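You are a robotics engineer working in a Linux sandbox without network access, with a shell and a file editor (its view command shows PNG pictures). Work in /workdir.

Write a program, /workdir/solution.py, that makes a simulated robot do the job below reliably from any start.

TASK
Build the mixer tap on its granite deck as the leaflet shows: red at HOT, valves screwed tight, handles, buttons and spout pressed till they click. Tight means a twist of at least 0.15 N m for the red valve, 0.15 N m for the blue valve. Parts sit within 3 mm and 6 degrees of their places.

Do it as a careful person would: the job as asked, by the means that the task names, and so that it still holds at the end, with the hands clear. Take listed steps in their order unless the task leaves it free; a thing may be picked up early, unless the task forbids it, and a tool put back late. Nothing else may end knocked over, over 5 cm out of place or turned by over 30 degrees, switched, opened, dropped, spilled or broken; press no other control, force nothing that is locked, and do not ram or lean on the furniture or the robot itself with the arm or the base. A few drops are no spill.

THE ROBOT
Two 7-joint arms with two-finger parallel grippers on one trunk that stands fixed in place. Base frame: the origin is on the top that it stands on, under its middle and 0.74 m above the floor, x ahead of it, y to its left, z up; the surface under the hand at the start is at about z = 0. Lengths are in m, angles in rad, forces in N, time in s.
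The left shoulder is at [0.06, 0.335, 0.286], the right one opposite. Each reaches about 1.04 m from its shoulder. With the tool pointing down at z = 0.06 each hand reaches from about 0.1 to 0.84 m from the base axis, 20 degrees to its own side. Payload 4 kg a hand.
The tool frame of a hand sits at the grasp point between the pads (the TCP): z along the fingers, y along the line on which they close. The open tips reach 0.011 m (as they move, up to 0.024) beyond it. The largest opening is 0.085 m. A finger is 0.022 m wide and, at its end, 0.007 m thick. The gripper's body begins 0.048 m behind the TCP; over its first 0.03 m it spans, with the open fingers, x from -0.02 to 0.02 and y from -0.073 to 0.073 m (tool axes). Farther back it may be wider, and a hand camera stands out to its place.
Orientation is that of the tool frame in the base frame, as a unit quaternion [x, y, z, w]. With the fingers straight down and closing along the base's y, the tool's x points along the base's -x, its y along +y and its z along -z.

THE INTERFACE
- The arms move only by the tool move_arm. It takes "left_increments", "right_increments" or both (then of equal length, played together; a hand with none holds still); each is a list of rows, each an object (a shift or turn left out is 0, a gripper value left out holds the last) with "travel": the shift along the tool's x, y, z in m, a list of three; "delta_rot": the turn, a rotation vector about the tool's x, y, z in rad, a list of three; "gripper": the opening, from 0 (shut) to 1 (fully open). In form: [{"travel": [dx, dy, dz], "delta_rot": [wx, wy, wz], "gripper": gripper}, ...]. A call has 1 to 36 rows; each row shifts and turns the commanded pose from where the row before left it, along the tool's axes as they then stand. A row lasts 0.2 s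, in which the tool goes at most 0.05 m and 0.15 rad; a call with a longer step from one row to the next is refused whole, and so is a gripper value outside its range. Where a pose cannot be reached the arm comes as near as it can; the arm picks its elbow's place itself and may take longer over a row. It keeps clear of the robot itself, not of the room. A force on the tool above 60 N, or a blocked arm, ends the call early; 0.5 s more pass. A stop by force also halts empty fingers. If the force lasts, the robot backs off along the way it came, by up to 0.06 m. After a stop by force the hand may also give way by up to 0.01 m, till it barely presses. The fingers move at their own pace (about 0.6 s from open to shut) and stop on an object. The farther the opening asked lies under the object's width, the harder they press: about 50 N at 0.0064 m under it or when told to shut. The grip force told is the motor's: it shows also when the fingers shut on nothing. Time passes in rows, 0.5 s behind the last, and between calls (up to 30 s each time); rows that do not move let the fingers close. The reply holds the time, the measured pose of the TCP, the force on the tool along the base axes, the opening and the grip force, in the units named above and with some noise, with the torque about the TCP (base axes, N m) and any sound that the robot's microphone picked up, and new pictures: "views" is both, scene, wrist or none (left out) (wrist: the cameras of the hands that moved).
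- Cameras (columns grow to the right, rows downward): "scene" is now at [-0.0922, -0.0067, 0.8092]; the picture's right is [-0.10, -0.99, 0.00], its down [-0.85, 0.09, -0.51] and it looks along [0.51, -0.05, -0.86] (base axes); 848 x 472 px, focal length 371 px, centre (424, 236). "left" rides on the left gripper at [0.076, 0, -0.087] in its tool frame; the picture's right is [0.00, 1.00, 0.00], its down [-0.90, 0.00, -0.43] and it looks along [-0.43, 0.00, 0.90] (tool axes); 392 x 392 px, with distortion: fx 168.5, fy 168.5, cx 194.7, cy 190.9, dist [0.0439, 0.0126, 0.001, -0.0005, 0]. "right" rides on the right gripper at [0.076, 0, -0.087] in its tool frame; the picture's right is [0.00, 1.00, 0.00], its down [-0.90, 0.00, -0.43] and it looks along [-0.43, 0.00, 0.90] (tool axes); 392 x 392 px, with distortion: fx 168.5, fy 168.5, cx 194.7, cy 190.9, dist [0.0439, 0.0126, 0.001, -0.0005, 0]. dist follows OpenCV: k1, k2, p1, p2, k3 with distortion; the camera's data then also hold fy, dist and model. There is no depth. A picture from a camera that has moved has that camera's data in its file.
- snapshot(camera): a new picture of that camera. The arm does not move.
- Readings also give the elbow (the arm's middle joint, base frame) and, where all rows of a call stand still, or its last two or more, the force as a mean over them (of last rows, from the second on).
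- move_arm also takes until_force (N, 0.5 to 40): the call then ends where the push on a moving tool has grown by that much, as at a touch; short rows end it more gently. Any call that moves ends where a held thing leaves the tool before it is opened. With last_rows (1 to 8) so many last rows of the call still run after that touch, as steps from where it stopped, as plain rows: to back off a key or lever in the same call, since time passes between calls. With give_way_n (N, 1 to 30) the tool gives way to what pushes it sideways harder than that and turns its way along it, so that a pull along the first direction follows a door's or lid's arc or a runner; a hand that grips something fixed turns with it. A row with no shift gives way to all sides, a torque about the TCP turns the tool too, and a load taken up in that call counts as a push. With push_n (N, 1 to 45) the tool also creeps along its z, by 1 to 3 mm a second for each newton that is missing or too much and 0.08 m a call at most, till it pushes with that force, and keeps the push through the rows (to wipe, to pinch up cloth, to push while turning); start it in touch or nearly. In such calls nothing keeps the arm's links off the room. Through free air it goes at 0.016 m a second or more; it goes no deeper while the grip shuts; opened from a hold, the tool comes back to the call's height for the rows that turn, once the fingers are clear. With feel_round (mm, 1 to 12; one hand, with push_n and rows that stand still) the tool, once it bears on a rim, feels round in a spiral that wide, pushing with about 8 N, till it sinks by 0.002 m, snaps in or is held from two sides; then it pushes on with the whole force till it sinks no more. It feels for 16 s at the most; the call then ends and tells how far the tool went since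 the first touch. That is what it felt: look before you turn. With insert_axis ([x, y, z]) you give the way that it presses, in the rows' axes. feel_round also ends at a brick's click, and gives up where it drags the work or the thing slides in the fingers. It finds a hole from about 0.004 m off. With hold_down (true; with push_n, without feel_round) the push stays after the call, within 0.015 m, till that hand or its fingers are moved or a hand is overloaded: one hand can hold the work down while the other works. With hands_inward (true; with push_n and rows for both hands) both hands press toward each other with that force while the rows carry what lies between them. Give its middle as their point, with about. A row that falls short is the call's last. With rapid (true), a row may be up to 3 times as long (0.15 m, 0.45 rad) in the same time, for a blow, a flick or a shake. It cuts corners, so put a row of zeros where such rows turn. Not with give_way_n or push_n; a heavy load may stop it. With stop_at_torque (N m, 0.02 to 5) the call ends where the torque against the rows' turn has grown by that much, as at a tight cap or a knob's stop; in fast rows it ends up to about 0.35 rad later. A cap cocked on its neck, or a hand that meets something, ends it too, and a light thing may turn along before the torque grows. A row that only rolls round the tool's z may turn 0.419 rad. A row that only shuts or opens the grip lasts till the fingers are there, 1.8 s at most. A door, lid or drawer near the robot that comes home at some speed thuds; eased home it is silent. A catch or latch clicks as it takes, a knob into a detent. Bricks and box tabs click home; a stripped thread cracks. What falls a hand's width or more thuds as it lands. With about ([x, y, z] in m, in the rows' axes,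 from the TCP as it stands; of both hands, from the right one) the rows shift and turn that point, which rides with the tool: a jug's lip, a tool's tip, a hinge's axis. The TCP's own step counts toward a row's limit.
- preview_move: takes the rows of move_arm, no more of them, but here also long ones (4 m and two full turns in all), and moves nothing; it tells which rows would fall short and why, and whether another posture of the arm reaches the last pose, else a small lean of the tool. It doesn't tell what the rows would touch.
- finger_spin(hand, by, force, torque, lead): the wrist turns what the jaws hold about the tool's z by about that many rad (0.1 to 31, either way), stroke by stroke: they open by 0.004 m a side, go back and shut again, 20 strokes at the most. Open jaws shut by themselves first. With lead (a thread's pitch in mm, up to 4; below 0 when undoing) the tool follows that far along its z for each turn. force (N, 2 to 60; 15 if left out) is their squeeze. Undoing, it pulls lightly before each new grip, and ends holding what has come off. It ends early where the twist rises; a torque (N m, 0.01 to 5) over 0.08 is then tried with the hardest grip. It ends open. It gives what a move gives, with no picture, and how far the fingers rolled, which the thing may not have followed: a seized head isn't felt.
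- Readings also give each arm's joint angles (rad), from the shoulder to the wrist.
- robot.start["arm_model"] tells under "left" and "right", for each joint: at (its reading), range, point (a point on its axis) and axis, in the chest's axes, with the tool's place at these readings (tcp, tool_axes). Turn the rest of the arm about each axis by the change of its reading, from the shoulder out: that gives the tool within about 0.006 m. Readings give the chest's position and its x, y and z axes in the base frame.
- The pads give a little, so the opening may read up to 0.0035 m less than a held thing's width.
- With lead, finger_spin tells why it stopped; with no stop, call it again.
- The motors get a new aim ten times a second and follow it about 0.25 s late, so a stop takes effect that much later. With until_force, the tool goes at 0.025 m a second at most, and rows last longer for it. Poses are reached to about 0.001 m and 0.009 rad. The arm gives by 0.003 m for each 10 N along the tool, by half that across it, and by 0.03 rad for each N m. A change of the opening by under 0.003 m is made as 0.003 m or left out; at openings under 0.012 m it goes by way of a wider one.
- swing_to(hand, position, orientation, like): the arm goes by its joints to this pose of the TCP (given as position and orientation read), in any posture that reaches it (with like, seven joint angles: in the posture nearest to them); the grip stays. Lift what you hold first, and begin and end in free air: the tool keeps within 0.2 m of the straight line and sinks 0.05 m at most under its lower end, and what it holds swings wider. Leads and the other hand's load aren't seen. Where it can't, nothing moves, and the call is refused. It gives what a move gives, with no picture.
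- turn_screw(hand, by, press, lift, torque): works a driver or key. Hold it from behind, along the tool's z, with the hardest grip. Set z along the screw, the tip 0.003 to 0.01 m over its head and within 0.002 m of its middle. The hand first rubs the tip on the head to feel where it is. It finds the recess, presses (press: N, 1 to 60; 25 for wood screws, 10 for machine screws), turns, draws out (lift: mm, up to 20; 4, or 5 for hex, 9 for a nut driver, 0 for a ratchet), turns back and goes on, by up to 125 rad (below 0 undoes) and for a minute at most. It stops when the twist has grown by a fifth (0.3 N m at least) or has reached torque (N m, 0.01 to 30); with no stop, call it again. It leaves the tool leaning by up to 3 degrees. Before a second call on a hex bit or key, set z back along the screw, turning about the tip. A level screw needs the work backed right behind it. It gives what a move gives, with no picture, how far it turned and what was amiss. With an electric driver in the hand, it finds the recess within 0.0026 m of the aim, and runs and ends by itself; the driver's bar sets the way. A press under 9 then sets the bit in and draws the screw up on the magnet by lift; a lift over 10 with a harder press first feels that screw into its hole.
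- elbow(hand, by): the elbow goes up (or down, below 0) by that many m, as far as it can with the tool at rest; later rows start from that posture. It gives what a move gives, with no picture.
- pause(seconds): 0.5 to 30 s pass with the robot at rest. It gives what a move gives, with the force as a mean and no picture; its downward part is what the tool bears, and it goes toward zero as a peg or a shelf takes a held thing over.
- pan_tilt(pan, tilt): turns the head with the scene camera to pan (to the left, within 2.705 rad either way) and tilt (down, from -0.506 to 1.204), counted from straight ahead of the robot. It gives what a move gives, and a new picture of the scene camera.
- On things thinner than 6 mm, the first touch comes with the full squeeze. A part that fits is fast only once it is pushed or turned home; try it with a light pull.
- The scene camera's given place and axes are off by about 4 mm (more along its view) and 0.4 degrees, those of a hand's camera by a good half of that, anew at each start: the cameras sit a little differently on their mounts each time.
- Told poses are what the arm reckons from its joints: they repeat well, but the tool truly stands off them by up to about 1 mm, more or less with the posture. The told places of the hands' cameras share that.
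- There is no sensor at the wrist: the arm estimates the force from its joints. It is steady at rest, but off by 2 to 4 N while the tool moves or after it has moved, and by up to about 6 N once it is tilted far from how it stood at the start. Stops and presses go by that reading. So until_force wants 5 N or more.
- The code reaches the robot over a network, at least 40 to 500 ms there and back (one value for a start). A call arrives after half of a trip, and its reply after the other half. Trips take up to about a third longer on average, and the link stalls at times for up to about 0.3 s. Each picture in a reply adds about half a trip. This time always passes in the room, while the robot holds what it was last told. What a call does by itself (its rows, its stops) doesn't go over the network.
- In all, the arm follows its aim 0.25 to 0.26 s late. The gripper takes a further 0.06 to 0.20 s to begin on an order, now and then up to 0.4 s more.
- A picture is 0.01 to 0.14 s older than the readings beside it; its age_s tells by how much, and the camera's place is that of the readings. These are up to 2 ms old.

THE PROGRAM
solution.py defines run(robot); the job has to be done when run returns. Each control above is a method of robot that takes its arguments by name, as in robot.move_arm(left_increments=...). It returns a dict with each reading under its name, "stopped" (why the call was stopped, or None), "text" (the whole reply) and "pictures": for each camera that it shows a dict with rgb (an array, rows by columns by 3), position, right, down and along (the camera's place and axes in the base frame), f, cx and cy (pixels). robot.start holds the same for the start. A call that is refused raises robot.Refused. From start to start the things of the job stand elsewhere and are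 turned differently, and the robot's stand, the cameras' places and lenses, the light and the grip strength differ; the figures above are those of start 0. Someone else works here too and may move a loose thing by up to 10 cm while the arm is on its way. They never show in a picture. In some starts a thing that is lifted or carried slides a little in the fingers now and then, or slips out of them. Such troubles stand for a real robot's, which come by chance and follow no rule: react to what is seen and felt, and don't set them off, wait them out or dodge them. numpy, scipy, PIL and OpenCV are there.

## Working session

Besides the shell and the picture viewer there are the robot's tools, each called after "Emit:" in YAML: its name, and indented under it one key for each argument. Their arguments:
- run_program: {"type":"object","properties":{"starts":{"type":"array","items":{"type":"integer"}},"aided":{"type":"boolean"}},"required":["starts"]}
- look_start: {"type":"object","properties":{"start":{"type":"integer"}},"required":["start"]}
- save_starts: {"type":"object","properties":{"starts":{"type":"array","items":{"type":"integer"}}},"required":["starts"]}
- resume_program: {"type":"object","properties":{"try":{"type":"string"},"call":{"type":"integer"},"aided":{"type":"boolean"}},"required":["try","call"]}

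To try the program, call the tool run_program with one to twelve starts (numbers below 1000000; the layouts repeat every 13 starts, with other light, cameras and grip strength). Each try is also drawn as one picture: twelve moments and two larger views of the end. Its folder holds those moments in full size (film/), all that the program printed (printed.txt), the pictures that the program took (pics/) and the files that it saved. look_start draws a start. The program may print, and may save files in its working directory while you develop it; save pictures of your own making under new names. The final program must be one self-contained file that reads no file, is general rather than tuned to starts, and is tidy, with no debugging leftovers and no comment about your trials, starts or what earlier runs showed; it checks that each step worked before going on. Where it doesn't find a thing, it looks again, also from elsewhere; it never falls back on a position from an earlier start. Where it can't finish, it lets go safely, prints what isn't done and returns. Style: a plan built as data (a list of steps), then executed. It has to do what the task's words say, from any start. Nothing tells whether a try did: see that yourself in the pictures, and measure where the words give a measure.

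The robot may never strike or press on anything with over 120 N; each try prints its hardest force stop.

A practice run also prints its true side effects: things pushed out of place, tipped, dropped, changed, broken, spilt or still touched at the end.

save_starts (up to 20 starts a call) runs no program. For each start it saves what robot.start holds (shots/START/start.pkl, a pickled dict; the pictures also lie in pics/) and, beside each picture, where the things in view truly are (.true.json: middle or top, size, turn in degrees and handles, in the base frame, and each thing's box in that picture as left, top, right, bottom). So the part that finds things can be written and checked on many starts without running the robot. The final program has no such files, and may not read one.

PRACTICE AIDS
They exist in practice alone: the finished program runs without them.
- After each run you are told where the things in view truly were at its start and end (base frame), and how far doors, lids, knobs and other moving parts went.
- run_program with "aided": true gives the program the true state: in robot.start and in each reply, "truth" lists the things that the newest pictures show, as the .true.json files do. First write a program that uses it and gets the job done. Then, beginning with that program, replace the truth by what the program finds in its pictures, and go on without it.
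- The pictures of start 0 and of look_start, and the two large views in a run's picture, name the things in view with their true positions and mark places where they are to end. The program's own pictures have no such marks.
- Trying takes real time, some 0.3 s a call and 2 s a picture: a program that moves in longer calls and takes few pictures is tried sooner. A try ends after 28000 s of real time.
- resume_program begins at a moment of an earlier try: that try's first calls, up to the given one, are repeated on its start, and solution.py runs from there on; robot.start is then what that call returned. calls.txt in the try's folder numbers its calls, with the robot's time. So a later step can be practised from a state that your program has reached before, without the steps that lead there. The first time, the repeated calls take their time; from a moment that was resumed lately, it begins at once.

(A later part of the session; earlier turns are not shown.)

```bash
cd /workdir; cat dev/c1_vision.py dev/c1b_scene.py
```

```text
import itertools
from contextlib import suppress
from dataclasses import dataclass

import cv2
import numpy as np
from scipy.ndimage import distance_transform_edt, gaussian_filter1d
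from scipy.optimize import least_squares
from scipy.signal import fftconvolve
from scipy.spatial.transform import Rotation

# ----------------------------------------------------------------------------------------------
# Poses: 4 x 4 matrices, lengths in m
# ----------------------------------------------------------------------------------------------

UP = np.array([0.0, 0.0, 1.0])
DOWNWARD = np.diag([-1.0, 1.0, -1.0, 1.0])


def pose(position=(0, 0, 0), turn=(0, 0, 0)):
    matrix = np.eye(4)
    matrix[:3, :3] = Rotation.from_rotvec(turn).as_matrix()
    matrix[:3, 3] = position
    return matrix


def upright(position, yaw=0.0):
    return pose(position, yaw * UP)


def tool_down(position, yaw):
    """The tool with its fingers down and its camera looking along the heading `yaw`."""
    return upright(position, yaw) @ DOWNWARD


def shifted(frame, shift):
    return pose(shift) @ frame


def raised_to(frame, z):
    return shifted(frame, (z - frame[2, 3]) * UP)


def carry(frame, points):
    return np.asarray(points) @ frame[:3, :3].T + frame[:3, 3]


def turn_of(frame):
    return Rotation.from_matrix(frame[:3, :3]).as_rotvec()


def yaw_of(frame):
    return np.arctan2(-frame[0, 1], frame[1, 1])


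def tilt_of(frame):
    return np.arccos(np.clip(frame[2, 2], -1, 1))


def top_heading(frame):
    """The heading toward which a frame's z is tilted."""
    return np.arctan2(frame[1, 2], frame[0, 2])


def wrap(angle, period=2 * np.pi):
    return (angle + period / 2) % period - period / 2


def heading(angle):
    return np.stack([np.cos(angle), np.sin(angle), 0 * angle], -1)


def unit(vectors):
    return vectors / np.maximum(norm(vectors, axis=-1, keepdims=True), 1e-12)


inverse = np.linalg.inv
norm = np.linalg.norm

# ----------------------------------------------------------------------------------------------
# Pictures
# ----------------------------------------------------------------------------------------------

GREY = np.array([1, 1, 1]) / 3
BRASS = np.array([0.45, 0.25, -0.8])
RED = np.array([1.0, -1.0, 0.0])
BLUE = np.array([-1.0, 0.0, 1.0])
CLEAR_BELOW = 0.12  # the gripper shows farther than this under the optical axis of a hand's camera


def camera_frame(picture):
    frame = pose(picture["position"])
    axes = np.stack([picture["right"], picture["down"], picture["along"]], 1)
    frame[:3, :3] = Rotation.from_matrix(axes).as_matrix()
    return frame


class View:
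    """A picture, the pose of its camera and, for a hand's camera, that of the tool."""

    def __init__(self, picture, frame, tool=None, clear_below=CLEAR_BELOW):
        self.picture, self.frame, self.tool, self.clear_below = picture, frame, tool, clear_below
        self.eye = frame[:3, 3]
        self.rgb = np.asarray(picture["rgb"], np.float32)

    def with_mount(self, mount):
        return View(self.picture, self.tool @ mount, self.tool)

    def moved(self, change):
        return View(self.picture, change @ self.frame, change @ self.tool)

    def whole(self):
        """The view with what lies between and beside the fingers."""
        return View(self.picture, self.frame, self.tool, 0.7)

    def project(self, points):
        lens = self.picture
        local = (points - self.eye) @ self.frame[:3, :3]
        depth = np.maximum(local[..., 2], 1e-3)
        x, y = local[..., 0] / depth, local[..., 1] / depth
        k1, k2, p1, p2, k3 = lens.get("dist", np.zeros(5))
        r2 = np.minimum(x * x + y * y, 4.0)
        gain = 1 + r2 * (k1 + r2 * (k2 + r2 * k3))
        across = x * gain + 2 * p1 * x * y + p2 * (r2 + 2 * x * x)
        down = y * gain + p1 * (r2 + 2 * y * y) + 2 * p2 * x * y
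        return np.stack([lens["f"] * across + lens["cx"], lens.get("fy", lens["f"]) * down + lens["cy"]], -1)

    def sample(self, points):
        """The colours at a 2-d array of points, and whether each point is in sight."""
        pixels = self.project(points).astype(np.float32)
        column, row = pixels[..., 0], pixels[..., 1]
        rows, columns = self.rgb.shape[:2]
        if self.tool is not None:
            rows = min(rows, self.picture["cy"] + self.clear_below * self.picture["f"])
        seen = (column > 2) & (column < columns - 3) & (row > 2) & (row < rows - 3)
        return cv2.remap(self.rgb, column, row, cv2.INTER_CUBIC, borderMode=cv2.BORDER_REPLICATE), seen


def grid(frame, half_x, half_y, step):
    """Points on the x-y plane of a frame; rows run along x."""
    xs, ys = (step * np.arange(-round(half / step), round(half / step) + 1) for half in (half_x, half_y))
    x, y = np.meshgrid(xs, ys, indexing="ij")
    return carry(frame, np.stack([x, y, 0 * x], -1))


def blur(image, sigma):
    return cv2.GaussianBlur(image, (0, 0), sigma)


def ramp(values, low, high):
    return np.clip((values - low) / (high - low), 0, 1).astype(np.float32)


# ----------------------------------------------------------------------------------------------
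# Fitting a shape's edges to pictures
# ----------------------------------------------------------------------------------------------

@dataclass
class Edge:
    """Points of an edge in the part's frame and the way across it.

    Where a wall of height `wall` hangs under the edge and faces the camera, the wall's foot is what is seen.
    `tint` is the mix of colours that rises across the edge; without it any change of colour counts.
    """
    points: np.ndarray
    across: np.ndarray
    tint: np.ndarray = None
    wall: float = 0.0

    def seen_from(self, eye):
        """The points, the way across, and the normals of the planes of sight through the edge."""
        facing = np.sum(self.across * (eye - self.points), -1, keepdims=True) > 0
        points = self.points - facing * self.wall * UP
        normals = np.cross(np.cross(self.across, UP), points - eye)
        return points, self.across, normals / np.sum(normals * self.across, -1, keepdims=True)


@dataclass
class Tube:
    """Points on the middle line of a tube; its two outlines are what is seen."""
    points: np.ndarray
    radius: float
    tint: np.ndarray = None

    def seen_from(self, eye):
        along = unit(np.gradient(self.points, axis=0))
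        side = np.cross(along, eye - self.points)
        lift = self.radius / norm(side, axis=-1, keepdims=True)
        side = unit(side)
        toward, side = np.cross(side, along) * lift, side * np.sqrt(np.maximum(1 - lift ** 2, 0))
        across = np.concatenate([toward + side, toward - side], -2)
        return np.vstack([self.points] * 2) + self.radius * across, across, across


class Gleam(Tube):
    """A chrome tube that lies level in its x-z plane. Its flanks mirror the bench, so the band between them is seen."""

    def seen_from(self, eye):
        up = np.sign(eye * (0, 1, 0))
        side = np.cross(unit(np.gradient(self.points, axis=0)), up)
        sight = eye - self.points
        slant = np.arctan2(*(np.sum(sight * way, -1, keepdims=True) for way in (side, up)))
        rims = [np.cos(slant / 2 + turn) * up + np.sin(slant / 2 + turn) * side for turn in (np.pi / 4, -np.pi / 4)]
        across = np.cos(slant) * side - np.sin(slant) * up
        across = np.concatenate([across, -across], -2)
        return np.vstack([self.points] * 2) + self.radius * np.concatenate(rims, -2), across, across


@dataclass
class Balls:
    middles: np.ndarray
    radius: float
    tint = None

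    def seen_from(self, eye):
        sight = unit(eye.ravel() - self.middles)
        side = unit(np.cross(sight, UP))
        across = np.vstack([x * side + y * np.cross(sight, side) for x, y, _ in heading(np.arange(16) * np.pi / 8)])
        return np.tile(self.middles, (16, 1)) + self.radius * across, across, across


class Turned:
    """The creases and outlines of a shape turned on a lathe, as far as it doesn't hide them itself."""
    tint = None

    def __init__(self, *profile):
        """The profile is a line of (radius, z), in mm, that runs up the outside."""
        solid = cv2.fillPoly(np.zeros((240, 110), np.uint8), [np.int32(np.multiply(profile, 4))], 1)
        self.solid = cv2.erode(solid, np.ones((3, 3)))
        profile = np.divide(profile, 1000)
        self.points = np.vstack([circle(radius, z).points for radius, z in profile if radius])
        self.walls = np.array([(radius, z) for (radius, low), (upper, high) in zip(profile, profile[1:])
                               if radius == upper for z in np.arange(low + 0.001, high, 0.0015)])

    def seen_from(self, eye):
        eye, (radii, heights) = eye.ravel(), np.vstack([self.walls] * 2).T
        aside = np.arccos(np.minimum(radii / norm(eye[:2]), 1)) * np.repeat((1, -1), len(self.walls))
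        outlines = heading(np.arctan2(eye[1], eye[0]) + aside) * radii[:, None] + np.outer(heights, UP)
        points = np.vstack([self.points, outlines])
        along = np.vstack([np.cross(UP, self.points), 0 * outlines + UP])
        rays = points[:, None] + unit(eye - points)[:, None] * np.geomspace(0.0015, 0.05, 24)[:, None]
        cells = np.float32([norm(rays[..., :2], axis=2), rays[..., 2]]) * 4000
        in_sight = ~cv2.remap(self.solid, *cells, cv2.INTER_NEAREST).any(1)
        across = unit(np.cross(along, eye - points))[in_sight]
        return points[in_sight], across, across


def circle(radius, z=0.0, tint=None, wall=0.0, y=0.0):
    across = heading(np.linspace(0, 2 * np.pi, 48, endpoint=False))
    return Edge(across * radius + (0, y, z), across, tint, wall)


def repeated(points, across, count):
    """An edge made of `count` copies of a piece, turned evenly about z."""
    turns = [upright((0, 0, 0), 2 * np.pi * i / count) for i in range(count)]
    return Edge(*(np.vstack([carry(turn, piece) for turn in turns]) for piece in (points, across)))


def measure_edge(view, frame, edge, reach):
    """How far the strongest change in the picture lies across an edge of a part at `frame`.

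    Gives those gaps, how they follow a small move of the frame, and the number of points in sight.
    """
    points, across, normals = edge.seen_from(carry(inverse(frame), view.eye))
    step = 1e-4
    offsets = step * np.arange(-round(reach / step) - 6, round(reach / step) + 7)
    colours, seen = view.sample(carry(frame, points[:, None] + across[:, None] * offsets[:, None]))
    slope = gaussian_filter1d(colours, 3, axis=1, order=1, mode="nearest")[:, 6:-6] * 10
    strength = norm(slope, axis=2) / np.sqrt(3) if edge.tint is None else np.maximum(slope @ edge.tint, 0)
    best, seen = strength.argmax(1), seen.all(1)
    found = seen & (best > 0) & (best < strength.shape[1] - 1) & (strength.max(1) > 2.0)
    return offsets[6:-6][best[found]], np.hstack([normals, np.cross(points, normals)])[found], seen.sum()


@dataclass
class Fit:
    frame: np.ndarray
    support: float  # share of the edges' points in sight that lie on an edge in the pictures
    sigma: np.ndarray


def fit_edges(views, frame, edges, spread, reaches=(0.002, 0.0012, 0.0008)):
    """Move `frame` so that the edges lie on those in the views.

    `spread` is how far off it may be: x, y, z and the turns about them, in its own axes.
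    """
    spread = np.maximum(np.asarray(spread, float), 1e-7)
    spread = np.concatenate([spread, np.full(len(edges), 2e-4)])  # blur makes each edge seem to swell
    state = np.zeros(len(spread))
    for reach in reaches:
        for _ in range(2):
            current = frame @ pose(state[:3], state[3:6])
            slopes, gaps, total = [np.zeros((0, len(spread)))], [np.zeros(0)], 0
            for view in views:
                for index, edge in enumerate(edges):
                    gap, slope, in_sight = measure_edge(view, current, edge, reach)
                    total += in_sight
                    swell = np.zeros((len(gap), len(edges)))
                    swell[:, index] = 1
                    slopes.append(np.hstack([slope, swell]))
                    gaps.append(gap - state[6 + index])
            slope, gap = np.vstack(slopes), np.concatenate(gaps)
            change = np.zeros(len(spread))
            for scale in (reach, reach / 2, 3e-4, 2.5e-4, 2.5e-4):
                weight = 1 / (1 + ((gap - slope @ change) / scale) ** 2) / 6e-4 ** 2
                normal = slope.T @ (slope * weight[:, None]) + np.diag(spread ** -2)
                change = np.linalg.solve(normal, slope.T @ (gap * weight) - state / spread ** 2)
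            state += change
    support = np.sum(abs(gap - slope @ change) < 4e-4) / max(total, 30)
    return Fit(frame @ pose(state[:3], state[3:6]), support, np.sqrt(np.diag(inverse(normal)))[:6])


def ring_scores(views, frame, half, edges, step=0.00075):
    """Places on the x-y plane of `frame`, and how well level edges fit the views there (up to 1)."""
    scores = 0
    for edge in edges:
        points = grid(shifted(frame, edge.points[0, 2] * UP), *half, step)
        fields, sights = zip(*(edge_field(view, points, edge.tint) for view in views))
        field = np.sum(fields, 0) / np.maximum(np.sum(sights, 0), min(len(views), 1.5))
        cells = np.round(edge.points[:, :2] / step).astype(int)
        size = abs(cells).max()
        kernel = np.zeros((2 * size + 1, 2 * size + 1), complex)
        np.add.at(kernel, tuple((size - cells).T), (edge.across @ (1, -1j, 0)) ** (2 if edge.tint is None else 1))
        scores = scores + fftconvolve(field, kernel, "same").real / len(cells) / len(edges)
    return grid(frame, *half, step), scores


def edge_scores(views, frames, edge, slack):
    """For each of a stack of frames: how clearly the views show an edge there, within `slack` (up to 1)."""
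    turns, places = frames[:, :3, :3], frames[:, None, :3, 3]
    total = count = 0
    for view in views:
        eyes = (view.eye - places) @ turns
        points, across, _ = edge.seen_from(eyes)
        along = unit(np.cross(across, eyes - points))
        around = [(points + slack * way) @ turns.transpose(0, 2, 1) + places for way in (across, along, -across, -along)]
        colours, seen = map(np.array, zip(*map(view.sample, around)))
        shades, seen = np.sqrt(np.maximum(colours, 0)), seen.all(0)
        over, beside = np.mean((shades[:2] - shades[2:]) ** 2, -1)
        total += np.sum(seen * (over - beside) / (over + beside + 0.3), 1)
        count += seen.sum(1)
    return total / np.maximum(count, min(len(views), 2) * seen.shape[1])


def best_turn(views, frame, edge, period, slack=0.0012):
    """The frame turned about its z so that the edge fits the views best, and how well it does."""
    yaws = np.arange(0, period, slack / norm(edge.points[:, :2], axis=1).max())
    frames = np.array([frame @ upright((0, 0, 0), yaw) for yaw in yaws])
    scores = edge_scores(views, frames, edge, slack)
    return frames[scores.argmax()], scores.max()


def edge_field(view, points, tint):
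    """The way across the edges at a grid of points, as complex numbers that are long where an edge is clear."""
    colours, seen = view.sample(points)
    shades = blur(np.sqrt(np.maximum(colours, 0)), 0.8)
    if tint is None:
        slope = np.gradient(shades, axis=0) + 1j * np.gradient(shades, axis=1)
        return seen * np.mean(slope ** 2, 2) / (np.mean(abs(slope) ** 2, 2) + 0.1 ** 2), seen
    slope = np.gradient(shades @ tint, axis=0) + 1j * np.gradient(shades @ tint, axis=1)
    return seen * slope / np.hypot(abs(slope), 0.15), seen


def peaks(points, scores, count, apart=0.012):
    """The best places, each with its score."""
    scores = scores.copy()
    for _ in range(count):
        best = np.unravel_index(scores.argmax(), scores.shape)
        yield points[best], scores[best]
        scores[norm(points - points[best], axis=-1) < apart] = -1


# ----------------------------------------------------------------------------------------------
# The deck. Its frame lies on the granite under the middle stub: x to the labels, y to COLD.
# ----------------------------------------------------------------------------------------------

DECK_TOP = 0.073
DECK_HALF = (0.08, 0.14)
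SOCKETS = {"hot": -0.09, "middle": 0.0, "cold": 0.09}
OUTER_RIM, MIDDLE_RIM = 0.0265, 0.0495  # the sockets' heights
GRAIN_STEP = 0.0006


def grain(view, deck):
    """The granite's speckle as a view shows it, from above; NaN where it is out of sight."""
    colours, seen = view.sample(grid(deck, *DECK_HALF, GRAIN_STEP))
    grey = np.log(np.maximum(colours.mean(2), 0) + 10)
    return np.where(seen, blur(grey, 1.2) - blur(grey, 5), np.nan).astype(np.float32)


def match_grain(one, other, reach, half=16, stride=18):
    """Pairs of points in the deck's frame at which two speckle pictures are alike."""
    pairs = []
    searched = np.pad(np.nan_to_num(other), reach)
    for row in range(half, one.shape[0] - half, stride):
        for column in range(half, one.shape[1] - half, stride):
            window = np.s_[row - half:row + half + 1, column - half:column + half + 1]
            if np.isnan(one[window]).any() or np.isnan(other[window]).any():
                continue
            around = searched[row - half:row + half + 2 * reach + 1, column - half:column + half + 2 * reach + 1]
            score = cv2.matchTemplate(around, one[window], cv2.TM_CCOEFF_NORMED)
            i, j = np.unravel_index(score.argmax(), score.shape)
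            if score[i, j] > 0.7 and 0 < i < 2 * reach and 0 < j < 2 * reach:
                shift = (i - reach + vertex(*score[i - 1:i + 2, j]), j - reach + vertex(*score[i, j - 1:j + 2]))
                pairs.append([(row, column, 0), (row + shift[0], column + shift[1], 0)])
    middle = (one.shape[0] // 2, one.shape[1] // 2, 0)
    pairs = (np.reshape(pairs, (-1, 2, 3)) - middle) * GRAIN_STEP
    return pairs[:, 0], pairs[:, 1]


def vertex(before, peak, after):
    return 0.5 * (before - after) / min(before - 2 * peak + after, -1e-9)


def on_level(eye, rays, z):
    return eye + rays * ((z - eye[2]) / rays[:, 2])[:, None]


def calibrate(views, mount, deck):
    """The camera's pose on the tool, and the deck's height, at which all views of the granite agree."""
    state = np.zeros(7)
    for reach in (16, 4, 3):
        level = shifted(deck, state[6] * UP)
        views = [view.with_mount(mount @ pose(state[:3], state[3:6])) for view in views]
        grains = [grain(view, level) for view in views]
        pairs = []
        for i, one in enumerate(views):
            for j, other in enumerate(views[:i]):
                here, there = match_grain(grains[i], grains[j], reach, stride=24)
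                pairs.append([(view.tool, carry(inverse(view.frame) @ level, points))
                              for view, points in ((one, here), (other, there))])

        def misses(trial):
            camera = mount @ pose(trial[:3], trial[3:6])

            def hits(tool, rays):
                frame = tool @ camera
                return on_level(frame[:3, 3], rays @ frame[:3, :3].T, deck[2, 3] + trial[6])[:, :2]

            return np.concatenate([(hits(*a) - hits(*b)).ravel() for a, b in pairs] + [trial * 0.02]) * 1000

        state = least_squares(misses, state, loss="soft_l1", f_scale=0.2, x_scale=1e-3).x
    left = abs(misses(state))
    if len(left) < 300 or np.median(left) > 0.4:
        return None
    return mount @ pose(state[:3], state[3:6]), shifted(deck, state[6] * UP)


def register(view, deck, speckle, within=0.006):
    """Where the deck stands in a view, from a guess that is about right; None if the speckle doesn't match."""
    for reach in (round(within / GRAIN_STEP), 3):
        known, seen = match_grain(speckle, grain(view, deck), reach)
        if len(known) < 8:
            return None
        eye = carry(inverse(deck), view.eye)

        def misses(trial):
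            hits = on_level(eye, seen - eye, trial[2])
            return (carry(upright(trial[:3], trial[3]), known) - hits)[:, :2].ravel() * 1000

        start = np.append(np.median(seen - known, 0), 0)
        state = least_squares(misses, start, loss="cauchy", f_scale=0.25, x_scale=1e-3).x
        if np.sum(norm(misses(state).reshape(-1, 2), axis=1) < 0.6) < max(8, len(known) / 2):
            return None
        deck = deck @ upright(state[:3], state[3])
    return deck


def mosaic(views, deck):
    layers = np.ma.masked_invalid([grain(view, deck) for view in views])
    return np.ma.median(layers, axis=0).filled(np.nan).astype(np.float32)


def socket_edges():
    sizes = [(0.0145, OUTER_RIM, y) if y else (0.0125, MIDDLE_RIM, y) for y in SOCKETS.values()]
    return [circle(radius, height, -BRASS, height, y) for radius, height, y in sizes]


def find_sockets(views, deck):
    """The deck's frame from the mouths of its outer sockets, looked for near where they should be."""
    mouths = []
    for y in (SOCKETS["hot"], SOCKETS["cold"]):
        rims = [circle(0.0145, OUTER_RIM, -BRASS), circle(0.009, OUTER_RIM, BRASS)]
        points, scores = ring_scores(views, deck @ pose((0, y, 0)), (0.045, 0.045), rims)
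        mouths.append(next(peaks(points, scores, 1))[0])
    x, y, _ = mouths[1] - mouths[0]
    return upright(np.mean(mouths, 0), np.arctan2(-x, y))


def map_deck(views, deck):
    """The deck's frame, set on its brass sockets, and the granite's speckle in that frame."""
    deck = find_sockets(views, deck)
    speckle = mosaic(views, deck)
    found = [(view, register(view, deck, speckle)) for view in views]
    views = [view.moved(deck @ inverse(seen)) for view, seen in found if seen is not None]
    fit = fit_edges(views, deck, socket_edges(), (0.003, 0.003, 0, 0, 0, 0.03), (0.003, 0.002, 0.0012))
    return fit, mosaic(views, fit.frame)


# ----------------------------------------------------------------------------------------------
# The deck and the mats in the head's picture
# ----------------------------------------------------------------------------------------------

BENCH = pose((0.45, 0, 0))
BENCH_HALF = (0.5, 0.75)
BENCH_STEP = 0.003
MAT_HALF = (0.15, 0.10)
ROOM_SHADE = np.float32([1.05, 1.02, 0.93])  # the mean colour of the room in white light


def from_above(view, z):
    points = grid(raised_to(BENCH, z), *BENCH_HALF, BENCH_STEP)
    colours, seen = view.sample(points)
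    return points, np.maximum(colours, 0) * ROOM_SHADE * view.rgb.mean() / view.rgb.mean((0, 1)) + 5, seen


def box_mean(layer, yaw, middle, half):
    """For each place of a frame turned by `yaw`: the layer's mean over a box given in that frame."""
    size = norm(middle) + norm(half)
    local = grid(upright((0, 0, 0), -yaw), size, size, BENCH_STEP)[..., :2] - middle
    box = (abs(local) <= half).all(2).astype(np.float32)
    return cv2.filter2D(layer, -1, box / box.sum(), borderType=cv2.BORDER_CONSTANT)


def best_frame(points, yaws, scores):
    turn, row, column = np.unravel_index(np.argmax(scores), np.shape(scores))
    return upright(points[row, column], yaws[turn]), scores[turn][row, column]


def find_deck(view):
    """Speckled grey stone with a red and a blue label along one side; None if there is none."""
    points, colours, seen = from_above(view, DECK_TOP)
    grey = colours.mean(2)
    shade = colours / grey[..., None]
    rough = blur(abs(np.log(grey) - blur(np.log(grey), 1.5)), 1.5)
    seen &= norm(points, axis=2) < 0.8
    stone = seen * ramp(rough, 0.03, 0.07) * ramp(blur(shade[..., 0] - shade[..., 2], 1.5), 0.35, 0.2)
    red, blue = seen * ramp(shade @ RED, 0.25, 0.6), seen * ramp(shade @ BLUE, 0.2, 0.5)
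    yaws = np.radians(np.arange(0, 360, 3))
    scores = [box_mean(stone, yaw, (0, 0), DECK_HALF)
              * np.sqrt(np.maximum(box_mean(red, yaw, (0.066, SOCKETS["hot"]), (0.009, 0.022))
                                   * box_mean(blue, yaw, (0.066, SOCKETS["cold"]), (0.009, 0.022)), 0))
              for yaw in yaws]
    deck, score = best_frame(points, yaws, scores)
    note("deck score", round(float(score), 2))
    return deck if score > 0.12 else None


def find_mats(view, deck):
    """The dark brown mats on the COLD and the HOT side of the deck; None unless both are seen."""
    points, colours, seen = from_above(view, MAT_TOP)
    grey = colours.mean(2)
    warm = (colours[..., 0] - colours[..., 2]) / grey
    local = carry(inverse(deck), points)
    near = seen & (abs(local[..., 0]) < 0.2) & (abs(local[..., 1]) < 0.45)
    wood = np.percentile(grey[near], 75)
    brown = seen * ramp(grey / wood, 0.9, 0.7) * ramp(blur(warm, 1) / np.percentile(warm[near], 75), 0.15, 0.4)
    yaws = yaw_of(deck) + np.radians(np.arange(-90, 90, 3))
    scores = np.array([box_mean(brown, yaw, (0, 0), MAT_HALF) - box_mean(brown, yaw, (0, 0), np.add(MAT_HALF, 0.03))
                       for yaw in yaws])
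    sides = [(local[..., 1] * sign > 0.1) & (norm(local, axis=2) < 0.55) for sign in (1, -1)]
    found = [best_frame(points, yaws, scores * side) for side in sides]
    return [mat for mat, _ in found] if min(score for _, score in found) > 0.08 else None
```

```bash
cd /workdir; cut -c1-230 runs/029_start44/trace.txt | head -70; cat dev/show.py; cat runs/029_start44/printed.txt | head -20; ls runs/029_start44
```

```text
SAVED at call 339
===== spout (middle)
plan left cost 0.45 lean -0.05 0.0 to tilt 0 [476.6  99.8 103.7] room 76.8
342 783.2 L 12  [85.0] [371.1 452.1 189.4] yaw 89.5 tilt [-1.4 -4.2] F [1.8, -0.3, 0.6] T [0.04, 0.1, 0.05] w 0.0849 0.0 J7 1.9 pic0 
344 789.6 L 25  [85.0] [371.6 439.5 189.4] yaw -90.6 tilt [1.4 1.4] F [0.6, 0.8, 1.6] T [-0.15, 0.01, 0.06] w 0.0849 0.0 J7 -1.2 pic1 
A [-0.3 -0.1  0.6] r[-1.1  2.7 -3.1] 0.71
345 793.1 L 13  [37.0] [332.1 446.4 206. ] yaw 179.4 tilt [-56.    0.3] F [-0.1, 0.1, 0.7] T [-0.09, -0.16, 0.06] w 0.0373 0.0 J7 0.4 pic2 
B [ 0.1  0.9 -0.4] r[ 0.3  0.1 -0. ] 0.66 AB [-0.2 -0.1 -0.6] r[-1.6  0.9  9.1] 0.53
truth 
346 796.9 L 14 {'until_force': 10}  [332.8 445.7 135.5] yaw -180.0 tilt [-58.  -0.] F [0.7, 0.0, 2.0] T [-0.07, 0.05, 0.08] w 0.0373 0.0 J7 0.4  
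347 797.9 L 1   [331.7 445.8 133. ] yaw -180.0 tilt [-58.  -0.] F [0.1, -2.1, 1.0] T [0.22, -0.03, 0.04] w 0.0373 0.1 J7 0.4  
348 799.2 L 1  [0.0] [331.6 445.8 133.1] yaw -180.0 tilt [-58.  -0.] F [0.0, -2.0, 1.4] T [0.23, -0.02, 0.04] w 0.0207 35.6 J7 0.4  
349 800.6 L 2   [331.3 445.7 162.8] yaw -180.0 tilt [-58.  -0.] F [0.2, -0.6, 1.3] T [0.03, -0.04, 0.02] w 0.0 26.8 J7 0.4  
      >> stopped in row 2 (left hand): the held thing left the tool
SETBACK it slipped in the fingers
350 802.0 L 1  [37.0] [331.3 445.6 162.7] yaw -180.0 tilt [-58.  -0.] F [0.2, -0.6, 1.3] T [0.03, -0.05, 0.02] w 0.0368 0.1 J7 0.4  
351 803.0 L 1   [331.2 445.6 162.7] yaw -180.0 tilt [-58.  -0.] F [0.2, -0.6, 1.4] T [0.03, -0.05, 0.02] w 0.0368 0.1 J7 0.4  
352 804.5 L 1  [85.0] [331.2 445.6 162.7] yaw -180.0 tilt [-58.  -0.] F [0.2, -0.6, 1.3] T [0.04, -0.04, 0.03] w 0.0851 0.1 J7 0.4  
353 806.7 L 7   [331.7 445.2 246.7] yaw -180.0 tilt [-56.  -0.] F [0.3, 0.5, 1.7] T [-0.11, -0.07, -0.03] w 0.0851 0.1 J7 0.4 pic3 
355 810.5 L 13  [85.0] [450.2 502.4 200.3] yaw 96.8 tilt [-1.2 -4.3] F [0.7, -0.4, 1.1] T [0.0, -0.05, -0.01] w 0.0851 0.1 J7 1.8 pic4 
357 812.7 L 5  [85.0] [332.3 558.7 200.2] yaw 96.3 tilt [2.8 0.2] F [1.3, -0.9, 1.5] T [0.06, -0.03, 0.04] w 0.0851 0.1 J7 2.1 pic5 
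359 814.7 L 4  [85.0] [292.5 473.5 200.3] yaw 96.9 tilt [-0.2  2.8] F [0.2, 0.5, 0.3] T [-0.07, -0.05, -0.01] w 0.0851 0.1 J7 2.0 pic6 
spots [366.2 445.7   0. ] [] [array([468.2, 451.7,   0. ])]
361 840.9 L 7  [85.0] [465.7 431.8  99.6] yaw 82.5 tilt [-2.8  0.2] F [-2.5, 0.7, 1.0] T [-0.04, -0.22, 0.12] w 0.0851 0.6 J7 1.8 pic7 
363 844.3 L 11  [85.0] [486.2 444.  100.3] yaw 156.9 tilt [-3.9  0.8] F [-1.0, -0.9, 0.8] T [-0.11, -0.27, -0.04] w 0.0851 0.0 J7 0.8 pic8 
365 848.1 L 13  [85.0] [479.1 468.   99.7] yaw -122.8 tilt [1.8 1. ] F [-1.1, 0.5, 1.4] T [-0.25, -0.29, 0.16] w 0.0851 0.1 J7 -0.3 pic9 
367 851.5 L 11  [85.0] [455.3 466.8  99.7] yaw -48.3 tilt [-1.8  0.8] F [0.1, 0.2, 1.4] T [-0.06, -0.07, -0.04] w 0.0851 0.0 J7 -1.3 pic10 
study [468.2 451.7   0. ] 4 (np.float64(0.07), 89, array([408.2, 545.6,  22.9]), '')
369 865.6 L 29  [85.0] [528.  423.7 200.3] yaw 89.9 tilt [0.  5.7] F [0.3, -1.3, -0.7] T [0.19, 0.0, 0.05] w 0.0851 0.1 J7 1.7 pic11 
371 867.8 L 5  [85.0] [417.8 494.1 200.8] yaw 90.0 tilt [ 4.2 -1.4] F [1.2, 0.1, 1.6] T [-0.11, 0.04, 0.06] w 0.0851 0.0 J7 2.0 pic12 
373 869.8 L 4  [85.0] [368.1 414.1 200.1] yaw 90.0 tilt [ 4.2 -1.4] F [0.2, 0.3, 0.4] T [-0.04, -0.15, 0.06] w 0.0851 0.0 J7 1.8 pic13 
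spots [438. 378.   9.] [] [array([462., 519.,   0.])]
375 892.3 L 5  [85.0] [462.7 499.4  99.6] yaw 91.3 tilt [-4.3  1.4] F [1.8, -1.9, -0.1] T [0.06, -0.05, 0.21] w 0.0851 0.0 J7 1.9 pic14 
377 895.7 L 11  [85.0] [481.6 513.  100.3] yaw 165.5 tilt [-1.7  2.2] F [1.1, -2.0, 4.1] T [0.13, -0.28, 0.11] w 0.0851 0.2 J7 0.9 pic15 
379 899.6 L 13  [85.0] [470.4 537.9 100.5] yaw -114.2 tilt [-1.7 -1.1] F [0.6, -1.2, 0.3] T [0.13, -0.08, 0.28] w 0.0851 0.1 J7 -0.2 pic16 
381 903.0 L 11  [85.0] [447.  531.6 100.5] yaw -39.4 tilt [ 1.9 -0.7] F [0.4, -0.8, 0.7] T [-0.01, -0.09, 0.07] w 0.0851 0.1 J7 -1.2 pic17 
study [462. 519.   0.] 4 (np.float64(0.08), 90, array([453.5, 557.3,  54.4]), '')
383 918.1 L 31  [85.0] [528.2 573.6 198.9] yaw 90.0 tilt [0.  2.8] F [0.8, -0.1, 0.2] T [-0.02, 0.0, 0.09] w 0.0851 0.0 J7 2.1 pic18 
385 920.4 L 5  [85.0] [417.8 643.4 199.8] yaw 90.1 tilt [ 1.4 -4.2] F [1.0, -0.1, 1.7] T [-0.01, 0.0, 0.03] w 0.0851 0.1 J7 2.3 pic19 
387 922.4 L 4  [85.0] [368.  564.1 199.3] yaw 90.0 tilt [ 1.4 -1.4] F [1.0, -1.1, 0.4] T [0.11, 0.05, -0.05] w 0.0851 0.0 J7 2.2 pic20 
spots [438. 528.   9.] [] [array([429., 579.,   0.])]
389 944.6 L 5  [85.0] [414.5 563.8 138.5] yaw 98.5 tilt [-71.6  -9.6] F [2.6, -0.8, -0.4] T [0.09, 0.21, 0.05] w 0.0851 0.1 J7 2.0 pic21 
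      >> stopped in row 5 (left hand): the force on the tool passed its limit at 76 N (the readings are from after the stop)
391 948.0 L 11  [85.0] [449.9 572.8 119.6] yaw 173.5 tilt [ 25.3 -13.5] F [-10.5, -12.1, 35.5] T [-0.69, 0.19, -0.29] w 0.0812 0.1 J7 1.0 pic22 
393 951.8 L 13  [85.0] [441.7 601.3 103.4] yaw -105.2 tilt [39.7 30.4] F [2.9, -12.3, 35.5] T [0.4, -0.44, -0.21] w 0.0764 0.0 J7 -0.1 pic23 
395 955.2 L 11  [85.0] [405.2 590.7  82.3] yaw -30.0 tilt [-35.6  -9.1] F [3.8, 0.0, 0.9] T [-0.16, 0.05, -0.11] w 0.0851 0.3 J7 -1.2 pic24 
study [429. 579.   0.] 4 (np.float64(0.0), 95, array([412. , 598.8,  34. ]), '')
397 969.9 L 31  [85.0] [537.4 355.3 198.7] yaw 97.1 tilt [1.2 4.3] F [1.0, 1.0, -0.1] T [-0.31, 0.06, 0.04] w 0.0851 0.0 J7 1.6 pic25 
399 972.1 L 5  [85.0] [420.2 411.6 199.9] yaw 96.9 tilt [-2.5 -5.8] F [-2.2, -0.9, 0.4] T [0.08, -0.42, -0.02] w 0.0851 0.1 J7 1.7 pic26 
401 974.2 L 4  [85.0] [379.3 326.  200. ] yaw 96.9 tilt [ 0.2 -2.8] F [0.1, 0.3, 0.2] T [-0.17, -0.07, 0.15] w 0.0851 0.0 J7 1.5 pic27 
spots [453.2 298.4   0. ] [] [array([653.5, 213.3,   0. ]), array([643.3, 299.7,   0. ])]
403 998.5 L 9  [85.0] [642.6 197.6  99.2] yaw 54.4 tilt [1.8 0.9] F [-0.4, -0.4, 0.6] T [-0.05, -0.27, 0.16] w 0.0851 0.1 J7 1.9 pic28 
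405 1001.9 L 11  [85.0] [666.3 198.1  99.4] yaw 128.8 tilt [-4.5 -0.1] F [0.3, -0.2, 1.1] T [-0.14, -0.1, 0.05] w 0.0851 0.0 J7 0.8 pic29 
407 1005.7 L 13  [85.0] [670.8 223.1  99.6] yaw -150.7 tilt [0. 0.] F [0.4, -1.0, 1.1] T [0.05, 0.02, -0.05] w 0.0851 0.2 J7 -0.4 pic30 
409 1009.1 L 11  [85.0] [649.  232.3  99.9] yaw -76.2 tilt [ 1.6 -1.2] F [0.8, -0.1, 0.4] T [-0.09, 0.01, -0.02] w 0.0851 0.0 J7 -1.5 pic31 
study [653.5 213.3   0. ] 4 (np.float64(0.07), 94, array([561.9, 237. ,  43.8]), '')
411 1023.4 L 29  [85.0] [634.6 282.6  99.6] yaw 62.4 tilt [0. 0.] F [0.4, -1.6, 0.3] T [0.1, -0.03, 0.1] w 0.0851 0.1 J7 1.9 pic32 
413 1026.8 L 11  [85.0] [658.  286.1 100. ] yaw 137.1 tilt [-3.7  1.5] F [1.7, -0.8, 0.6] T [0.0, 0.12, 0.06] w 0.0851 0.0 J7 0.8 pic33 
415 1030.6 L 13  [85.0] [659.1 311.7  99.8] yaw -142.6 tilt [ 3.2 -3.1] F [1.0, 0.0, 1.0] T [-0.12, 0.03, 0.06] w 0.0851 0.1 J7 -0.4 pic34 
417 1034.0 L 11  [85.0] [635.8 317.9  99.7] yaw -68.2 tilt [-2.2 -3.3] F [1.9, 0.5, -0.1] T [-0.21, 0.18, 0.09] w 0.0851 0.0 J7 -1.5 pic35 
study [643.3 299.7   0. ] 4 (np.float64(0.04), 89, array([579.4, 279.4,  32.5]), '')
419 1047.9 L 27  [85.0] [527.8 274.2 198.6] yaw 90.1 tilt [1.4 4.2] F [0.4, -0.2, 0.2] T [-0.01, 0.0, 0.14] w 0.0851 0.0 J7 1.5 pic36 
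421 1050.1 L 5  [85.0] [417.9 343.6 199.4] yaw 90.2 tilt [2.8 0. ] F [1.2, -0.2, 0.1] T [-0.05, 0.17, 0.14] w 0.0851 0.1 J7 1.6 pic37 
423 1052.0 L 4  [85.0] [367.9 263.3 198.8] yaw 90.2 tilt [ 0. -0.] F [0.2, 0.2, 2.0] T [-0.24, -0.16, -0.01] w 0.0851 0.0 J7 1.3 pic38 
spots [438. 228.   9.] [] [array([264., 222.,   0.])]
424 1075.0 L 5   [367.3 263.3 380.7] yaw 90.2 tilt [ 1.4 -1.4] F [1.0, 1.3, 0.6] T [-0.28, -0.03, 0.07] w 0.0851 0.1 J7 1.4  
425 1077.8 L swing_to   [419.8 540.6 399.3] yaw 118.7 tilt [-2.  -3.4] F [0.7, 0.7, 1.4] T [-0.24, -0.08, 0.07] w 0.0851 0.0 J7 1.6  
427 1082.9 R 19  [85.0] [277.6 207.1 148.2] yaw 135.7 tilt [ 1.1 -2.6] F [-1.7, 0.9, -0.6] T [0.01, -0.25, 0.02] w 0.0849 0.0 J7 -1.8 pic39 
429 1086.7 R 13  [85.0] [281.9 231.6 121.2] yaw -149.8 tilt [ 5.4 -4.8] F [-0.2, -0.1, -1.0] T [0.12, -0.05, 0.01] w 0.0849 0.0 J7 -0.6 pic40 
431 1091.5 R 14  [85.0] [257.2 240.7 201.8] yaw -69.6 tilt [2.8 0.5] F [0.8, -0.1, 0.6] T [0.13, 0.01, -0.04] w 0.0849 0.1 J7 0.6 pic41 
import sys,pickle,cv2,numpy as np
# show.py log.pkl out idx,idx.. [x0,y0,x1,y1] scale cols gamma
L=pickle.load(open(sys.argv[1],'rb'))
idx=[int(i) for i in sys.argv[3].split(',')] if sys.argv[3]!='all' else range(len(L))
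x0,y0,x1,y1=[int(i) for i in sys.argv[4].split(',')]
k=float(sys.argv[5]); cols=int(sys.argv[6]); gam=float(sys.argv[7]) if len(sys.argv)>7 else 0.8
ims=[]
for i in idx:
    im=L[i]['pic']['rgb'][y0:y1,x0:x1,::-1]
    im=(255*(im/255.)**gam).astype(np.uint8)
    im=cv2.resize(im,None,fx=k,fy=k,interpolation=cv2.INTER_CUBIC)
    cv2.putText(im,f"{i} {L[i]['tag']}",(5,18),0,0.55,(0,255,255),1)
    ims.append(im)
while len(ims)%cols: ims.append(ims[0]*0)
cv2.imwrite(sys.argv[2],np.vstack([np.hstack(ims[i:i+cols]) for i in range(0,len(ims),cols)]))
resumed /workdir/state/028_start44_339.npy 0.00014142135623738226
tion.py", line 1725, in next_part
    self.recover(missing)
    ~~~~~~~~~~~~^^^^^^^^^
  File "solution.py", line 1551, in recover
    part = self.search(kind)
  File "solution.py", line 1547, in search
    raise Stuck(f"the {kind.name}: it is not found")
<run_path>.Stuck: the spout: it is not found

calls.txt
film
film.png
log.pkl
pics
printed.txt
solution.py
trace.txt
```

```bash
cd /workdir; python3 dev/show.py runs/029_start44/log.pkl v/s29a.png 2,3,4,5,6,11,12,13,14 0,0,392,392 1.4 3
```

```text
(no output)
```

View /workdir/v/s29a.png

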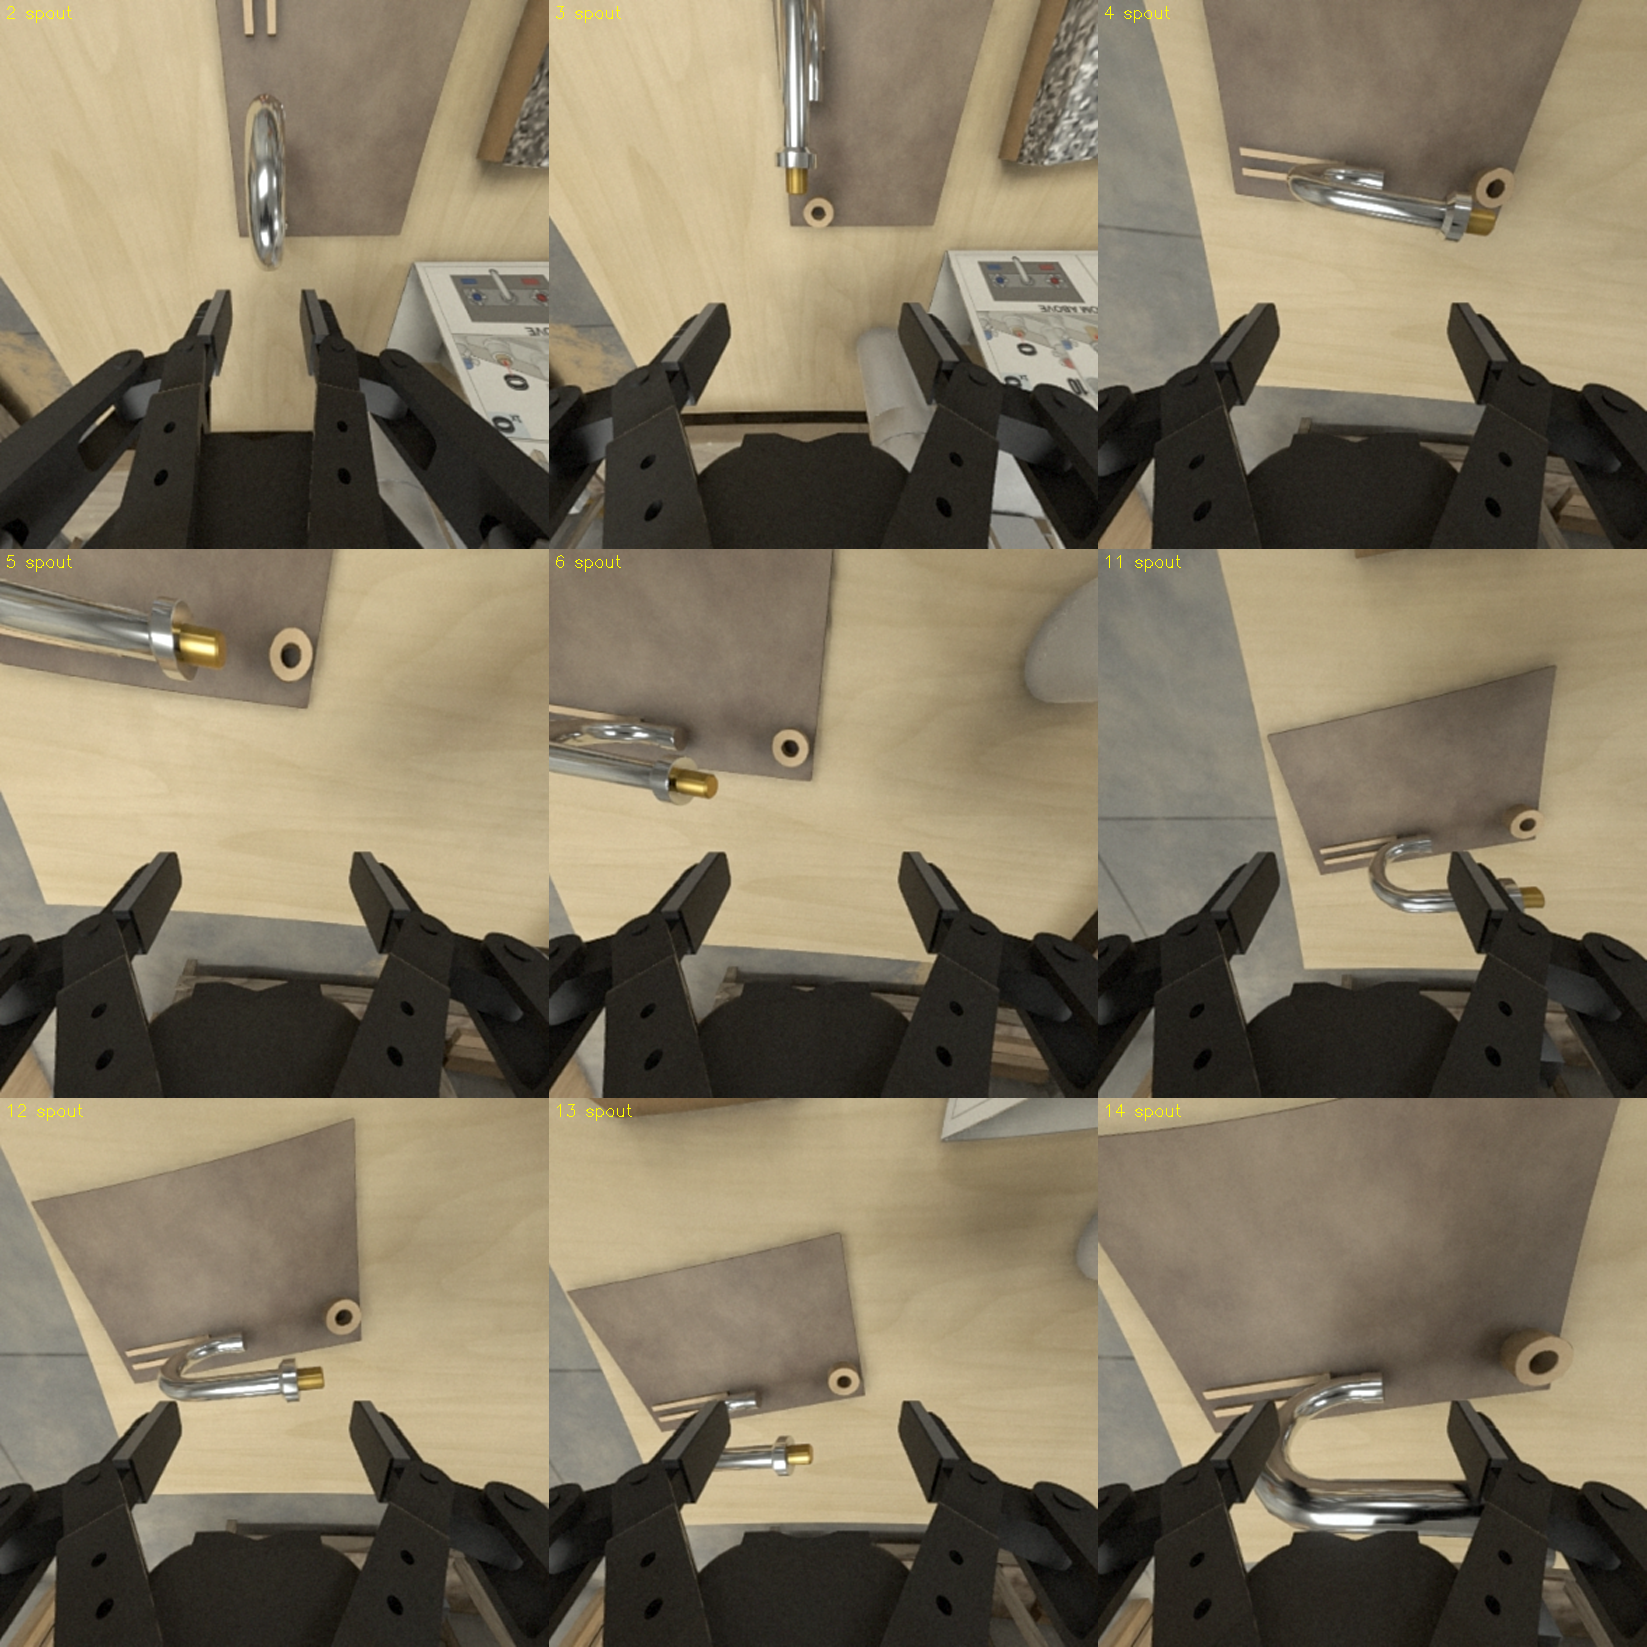

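```bash
cd /workdir; cat dev/off.py dev/t_ls.py; grep -n "pic[0-9]" runs/028_start44/trace.txt | awk -F'pic' '{print $2}' | tail -3; grep -n "=====\|spots\|SETBACK" runs/028_start44/trace.txt | tail -22 | cut -c1-150; sed -n '/===== spout/,$p' runs/028_start44/trace.txt | grep "pic[0-9]" | head -24 | cut -c1-70,130-200
```

```text
# offline job: from off import *; job = offline('023_start2_59')
import sys, pickle, time
exec(''.join(open('/workdir/dev/'+f).read() for f in ('c1_vision.py','c2_parts.py','c1b_scene.py','c2b_stray.py','c3_hand.py','c4_job.py')))
np.set_printoptions(precision=2, suppress=True, linewidth=200)
def note(*a): print(*a)
def mm(x): return np.round(np.asarray(x)*1000,1)
def show(frame): return f"{mm(frame[:3, 3])} r{mm(turn_of(frame))}"
def truth_note(*a): return ''
NAMES = {k: v for k, v in globals().items() if isinstance(v, Kind)}
NAMES.update({f'step{i}': s for i, s in enumerate(PLAN)})
def offline(name):
    u = pickle.Unpickler(open(f'/workdir/state/{name}.pkl', 'rb'))
    u.persistent_load = lambda k: None if k in ('robot', 'reply') else NAMES[k]
    n, d = u.load()
    job = Job.__new__(Job); job.thwarted = []; job.stands = []
    job.__dict__.update(d); job.hands = []
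    for h in d['hands']:
        hand = Hand.__new__(Hand); hand.__dict__.update(h); job.hands.append(hand)
    job.hand = next((h for h in job.hands if h.side == d['hand']), None)
    job.loose = [Part(**p) for p in d['loose']]
    return job
def toolf(l):
    h=l['cam']; return pose(l['read'][h+'_position'],Rotation.from_quat(l['read'][h+'_orientation']).as_rotvec())
def mkview(l,mount=None):
    T=toolf(l); return View(l['pic'],camera_frame(l['pic']) if mount is None else T@mount,T)
exec(open('/workdir/dev/off.py').read())
job=offline('028_start44_339'); L=pickle.load(open('runs/028_start44/log.pkl','rb'))
mount=job.hands[0].mount
V=[mkview(L[i],mount).whole() for i in range(91,98)]
t=time.time(); p=find_resting(V[3:],np.array([.4319,.5417,0]),SPOUT,np.zeros((1,3))); print(time.time()-t,p.score,mm(p.middle),p.frame[2,:3])
fr=p.frame
for k in range(4):
    f=fit_edges(V,fr,BODIES[SPOUT].edges,(0.005,)*3+(0.1,)*3,(0.004,0.003,0.002,0.0012)); fr=f.frame
    print(round(f.support,2),mm(carry(fr,SPOUT.middle)),fr[2,:3],'z foot,grip,crest,outlet',mm(carry(fr,[(0,0,0),(0,0,.075),(.045,0,.149),(.09,0,.104)])[:,2]),f.sigma*1000)
ims=[]
for v in (V[2],V[4],V[5],V[6]):
    pts=grid(fr@pose((0.045,0,0.08),(np.pi/2,0,0)),0.075,0.09,0.0005)
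    c,s=v.sample(pts); im=np.uint8(np.clip(c,0,255))[...,::-1].transpose(1,0,2)[::-1].copy()
    for z in range(0,161,20): cv2.line(im,(0,340-2*z),(8,340-2*z),(0,0,255))
    for x in (-20,0,20,90): cv2.line(im,(60+2*x,352),(60+2*x,360),(0,0,255))
    ims.append(im)
cv2.imwrite('v/ls44b.png',np.hstack(ims))
95 
96 
97 
230:===== shroud (hot)
256:===== shroud (cold)
280:===== sleeve (hot)
304:===== sleeve (cold)
328:===== cross handle (hot)
354:===== cross handle (cold)
391:===== red button (hot)
415:===== blue button (cold)
442:===== collar (middle)
466:===== bush (middle)
490:===== spout (middle)
503:SETBACK it slipped in the fingers
509:spots [367.7 446.5   0. ] [] [array([431.9, 541.7,   0. ]), array([372.9, 555.8,   0. ]), array([323.8, 562.1,   0. ]), array([454.7, 502.1,   0. 
515:SETBACK no hand can carry the spout
516:SETBACK no hand can carry the spout
517:SETBACK no hand can carry the spout
518:SETBACK no hand can carry the spout
519:SETBACK no hand can carry the spout
520:SETBACK no hand can carry the spout
521:SETBACK no hand can carry the spout
522:SETBACK no hand can carry the spout
523:SETBACK no hand can carry the spout
342 783.1 L 12  [85.0] [372.1 452.1 189.7] yaw 89.5 tilt [ 2.8 -0. ] F pic87 
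344 789.3 L 25  [85.0] [371.1 440.4 189.3] yaw -90.6 tilt [ 1.4 -1.4] -1.1 pic88 
345 792.9 L 13  [37.0] [332.  445.7 206.6] yaw 179.8 tilt [-52.    6.17 0.4 pic89 
351 804.3 L 7   [332.1 446.2 247.2] yaw -179.7 tilt [-50.    5.8] F [0ic90 
353 808.1 L 13  [85.0] [451.5 502.6 199.9] yaw 96.9 tilt [-2.7 -3. ] F8 pic91 
355 810.3 L 5  [85.0] [333.9 559.3 200.2] yaw 96.6 tilt [ 0. -0.] F [092 
357 812.3 L 4  [85.0] [294.2 473.9 199.9] yaw 96.6 tilt [-0.2  2.8] F  pic93 
359 832.6 L 5  [85.0] [434.4 522.3  99.4] yaw 95.9 tilt [-4.2 -1.6] F ic94 
361 836.0 L 11  [85.0] [451.3 538.3  99.8] yaw 170.1 tilt [-0.3 -4. ] 0.8 pic95 
363 839.6 L 12  [85.0] [438.3 560.9  99.9] yaw -109.7 tilt [ 5.6 -1. ]2 pic96 
365 843.0 L 11  [85.0] [415.4 553.2 100.2] yaw -34.9 tilt [1.2 3.8] F  pic97 
```

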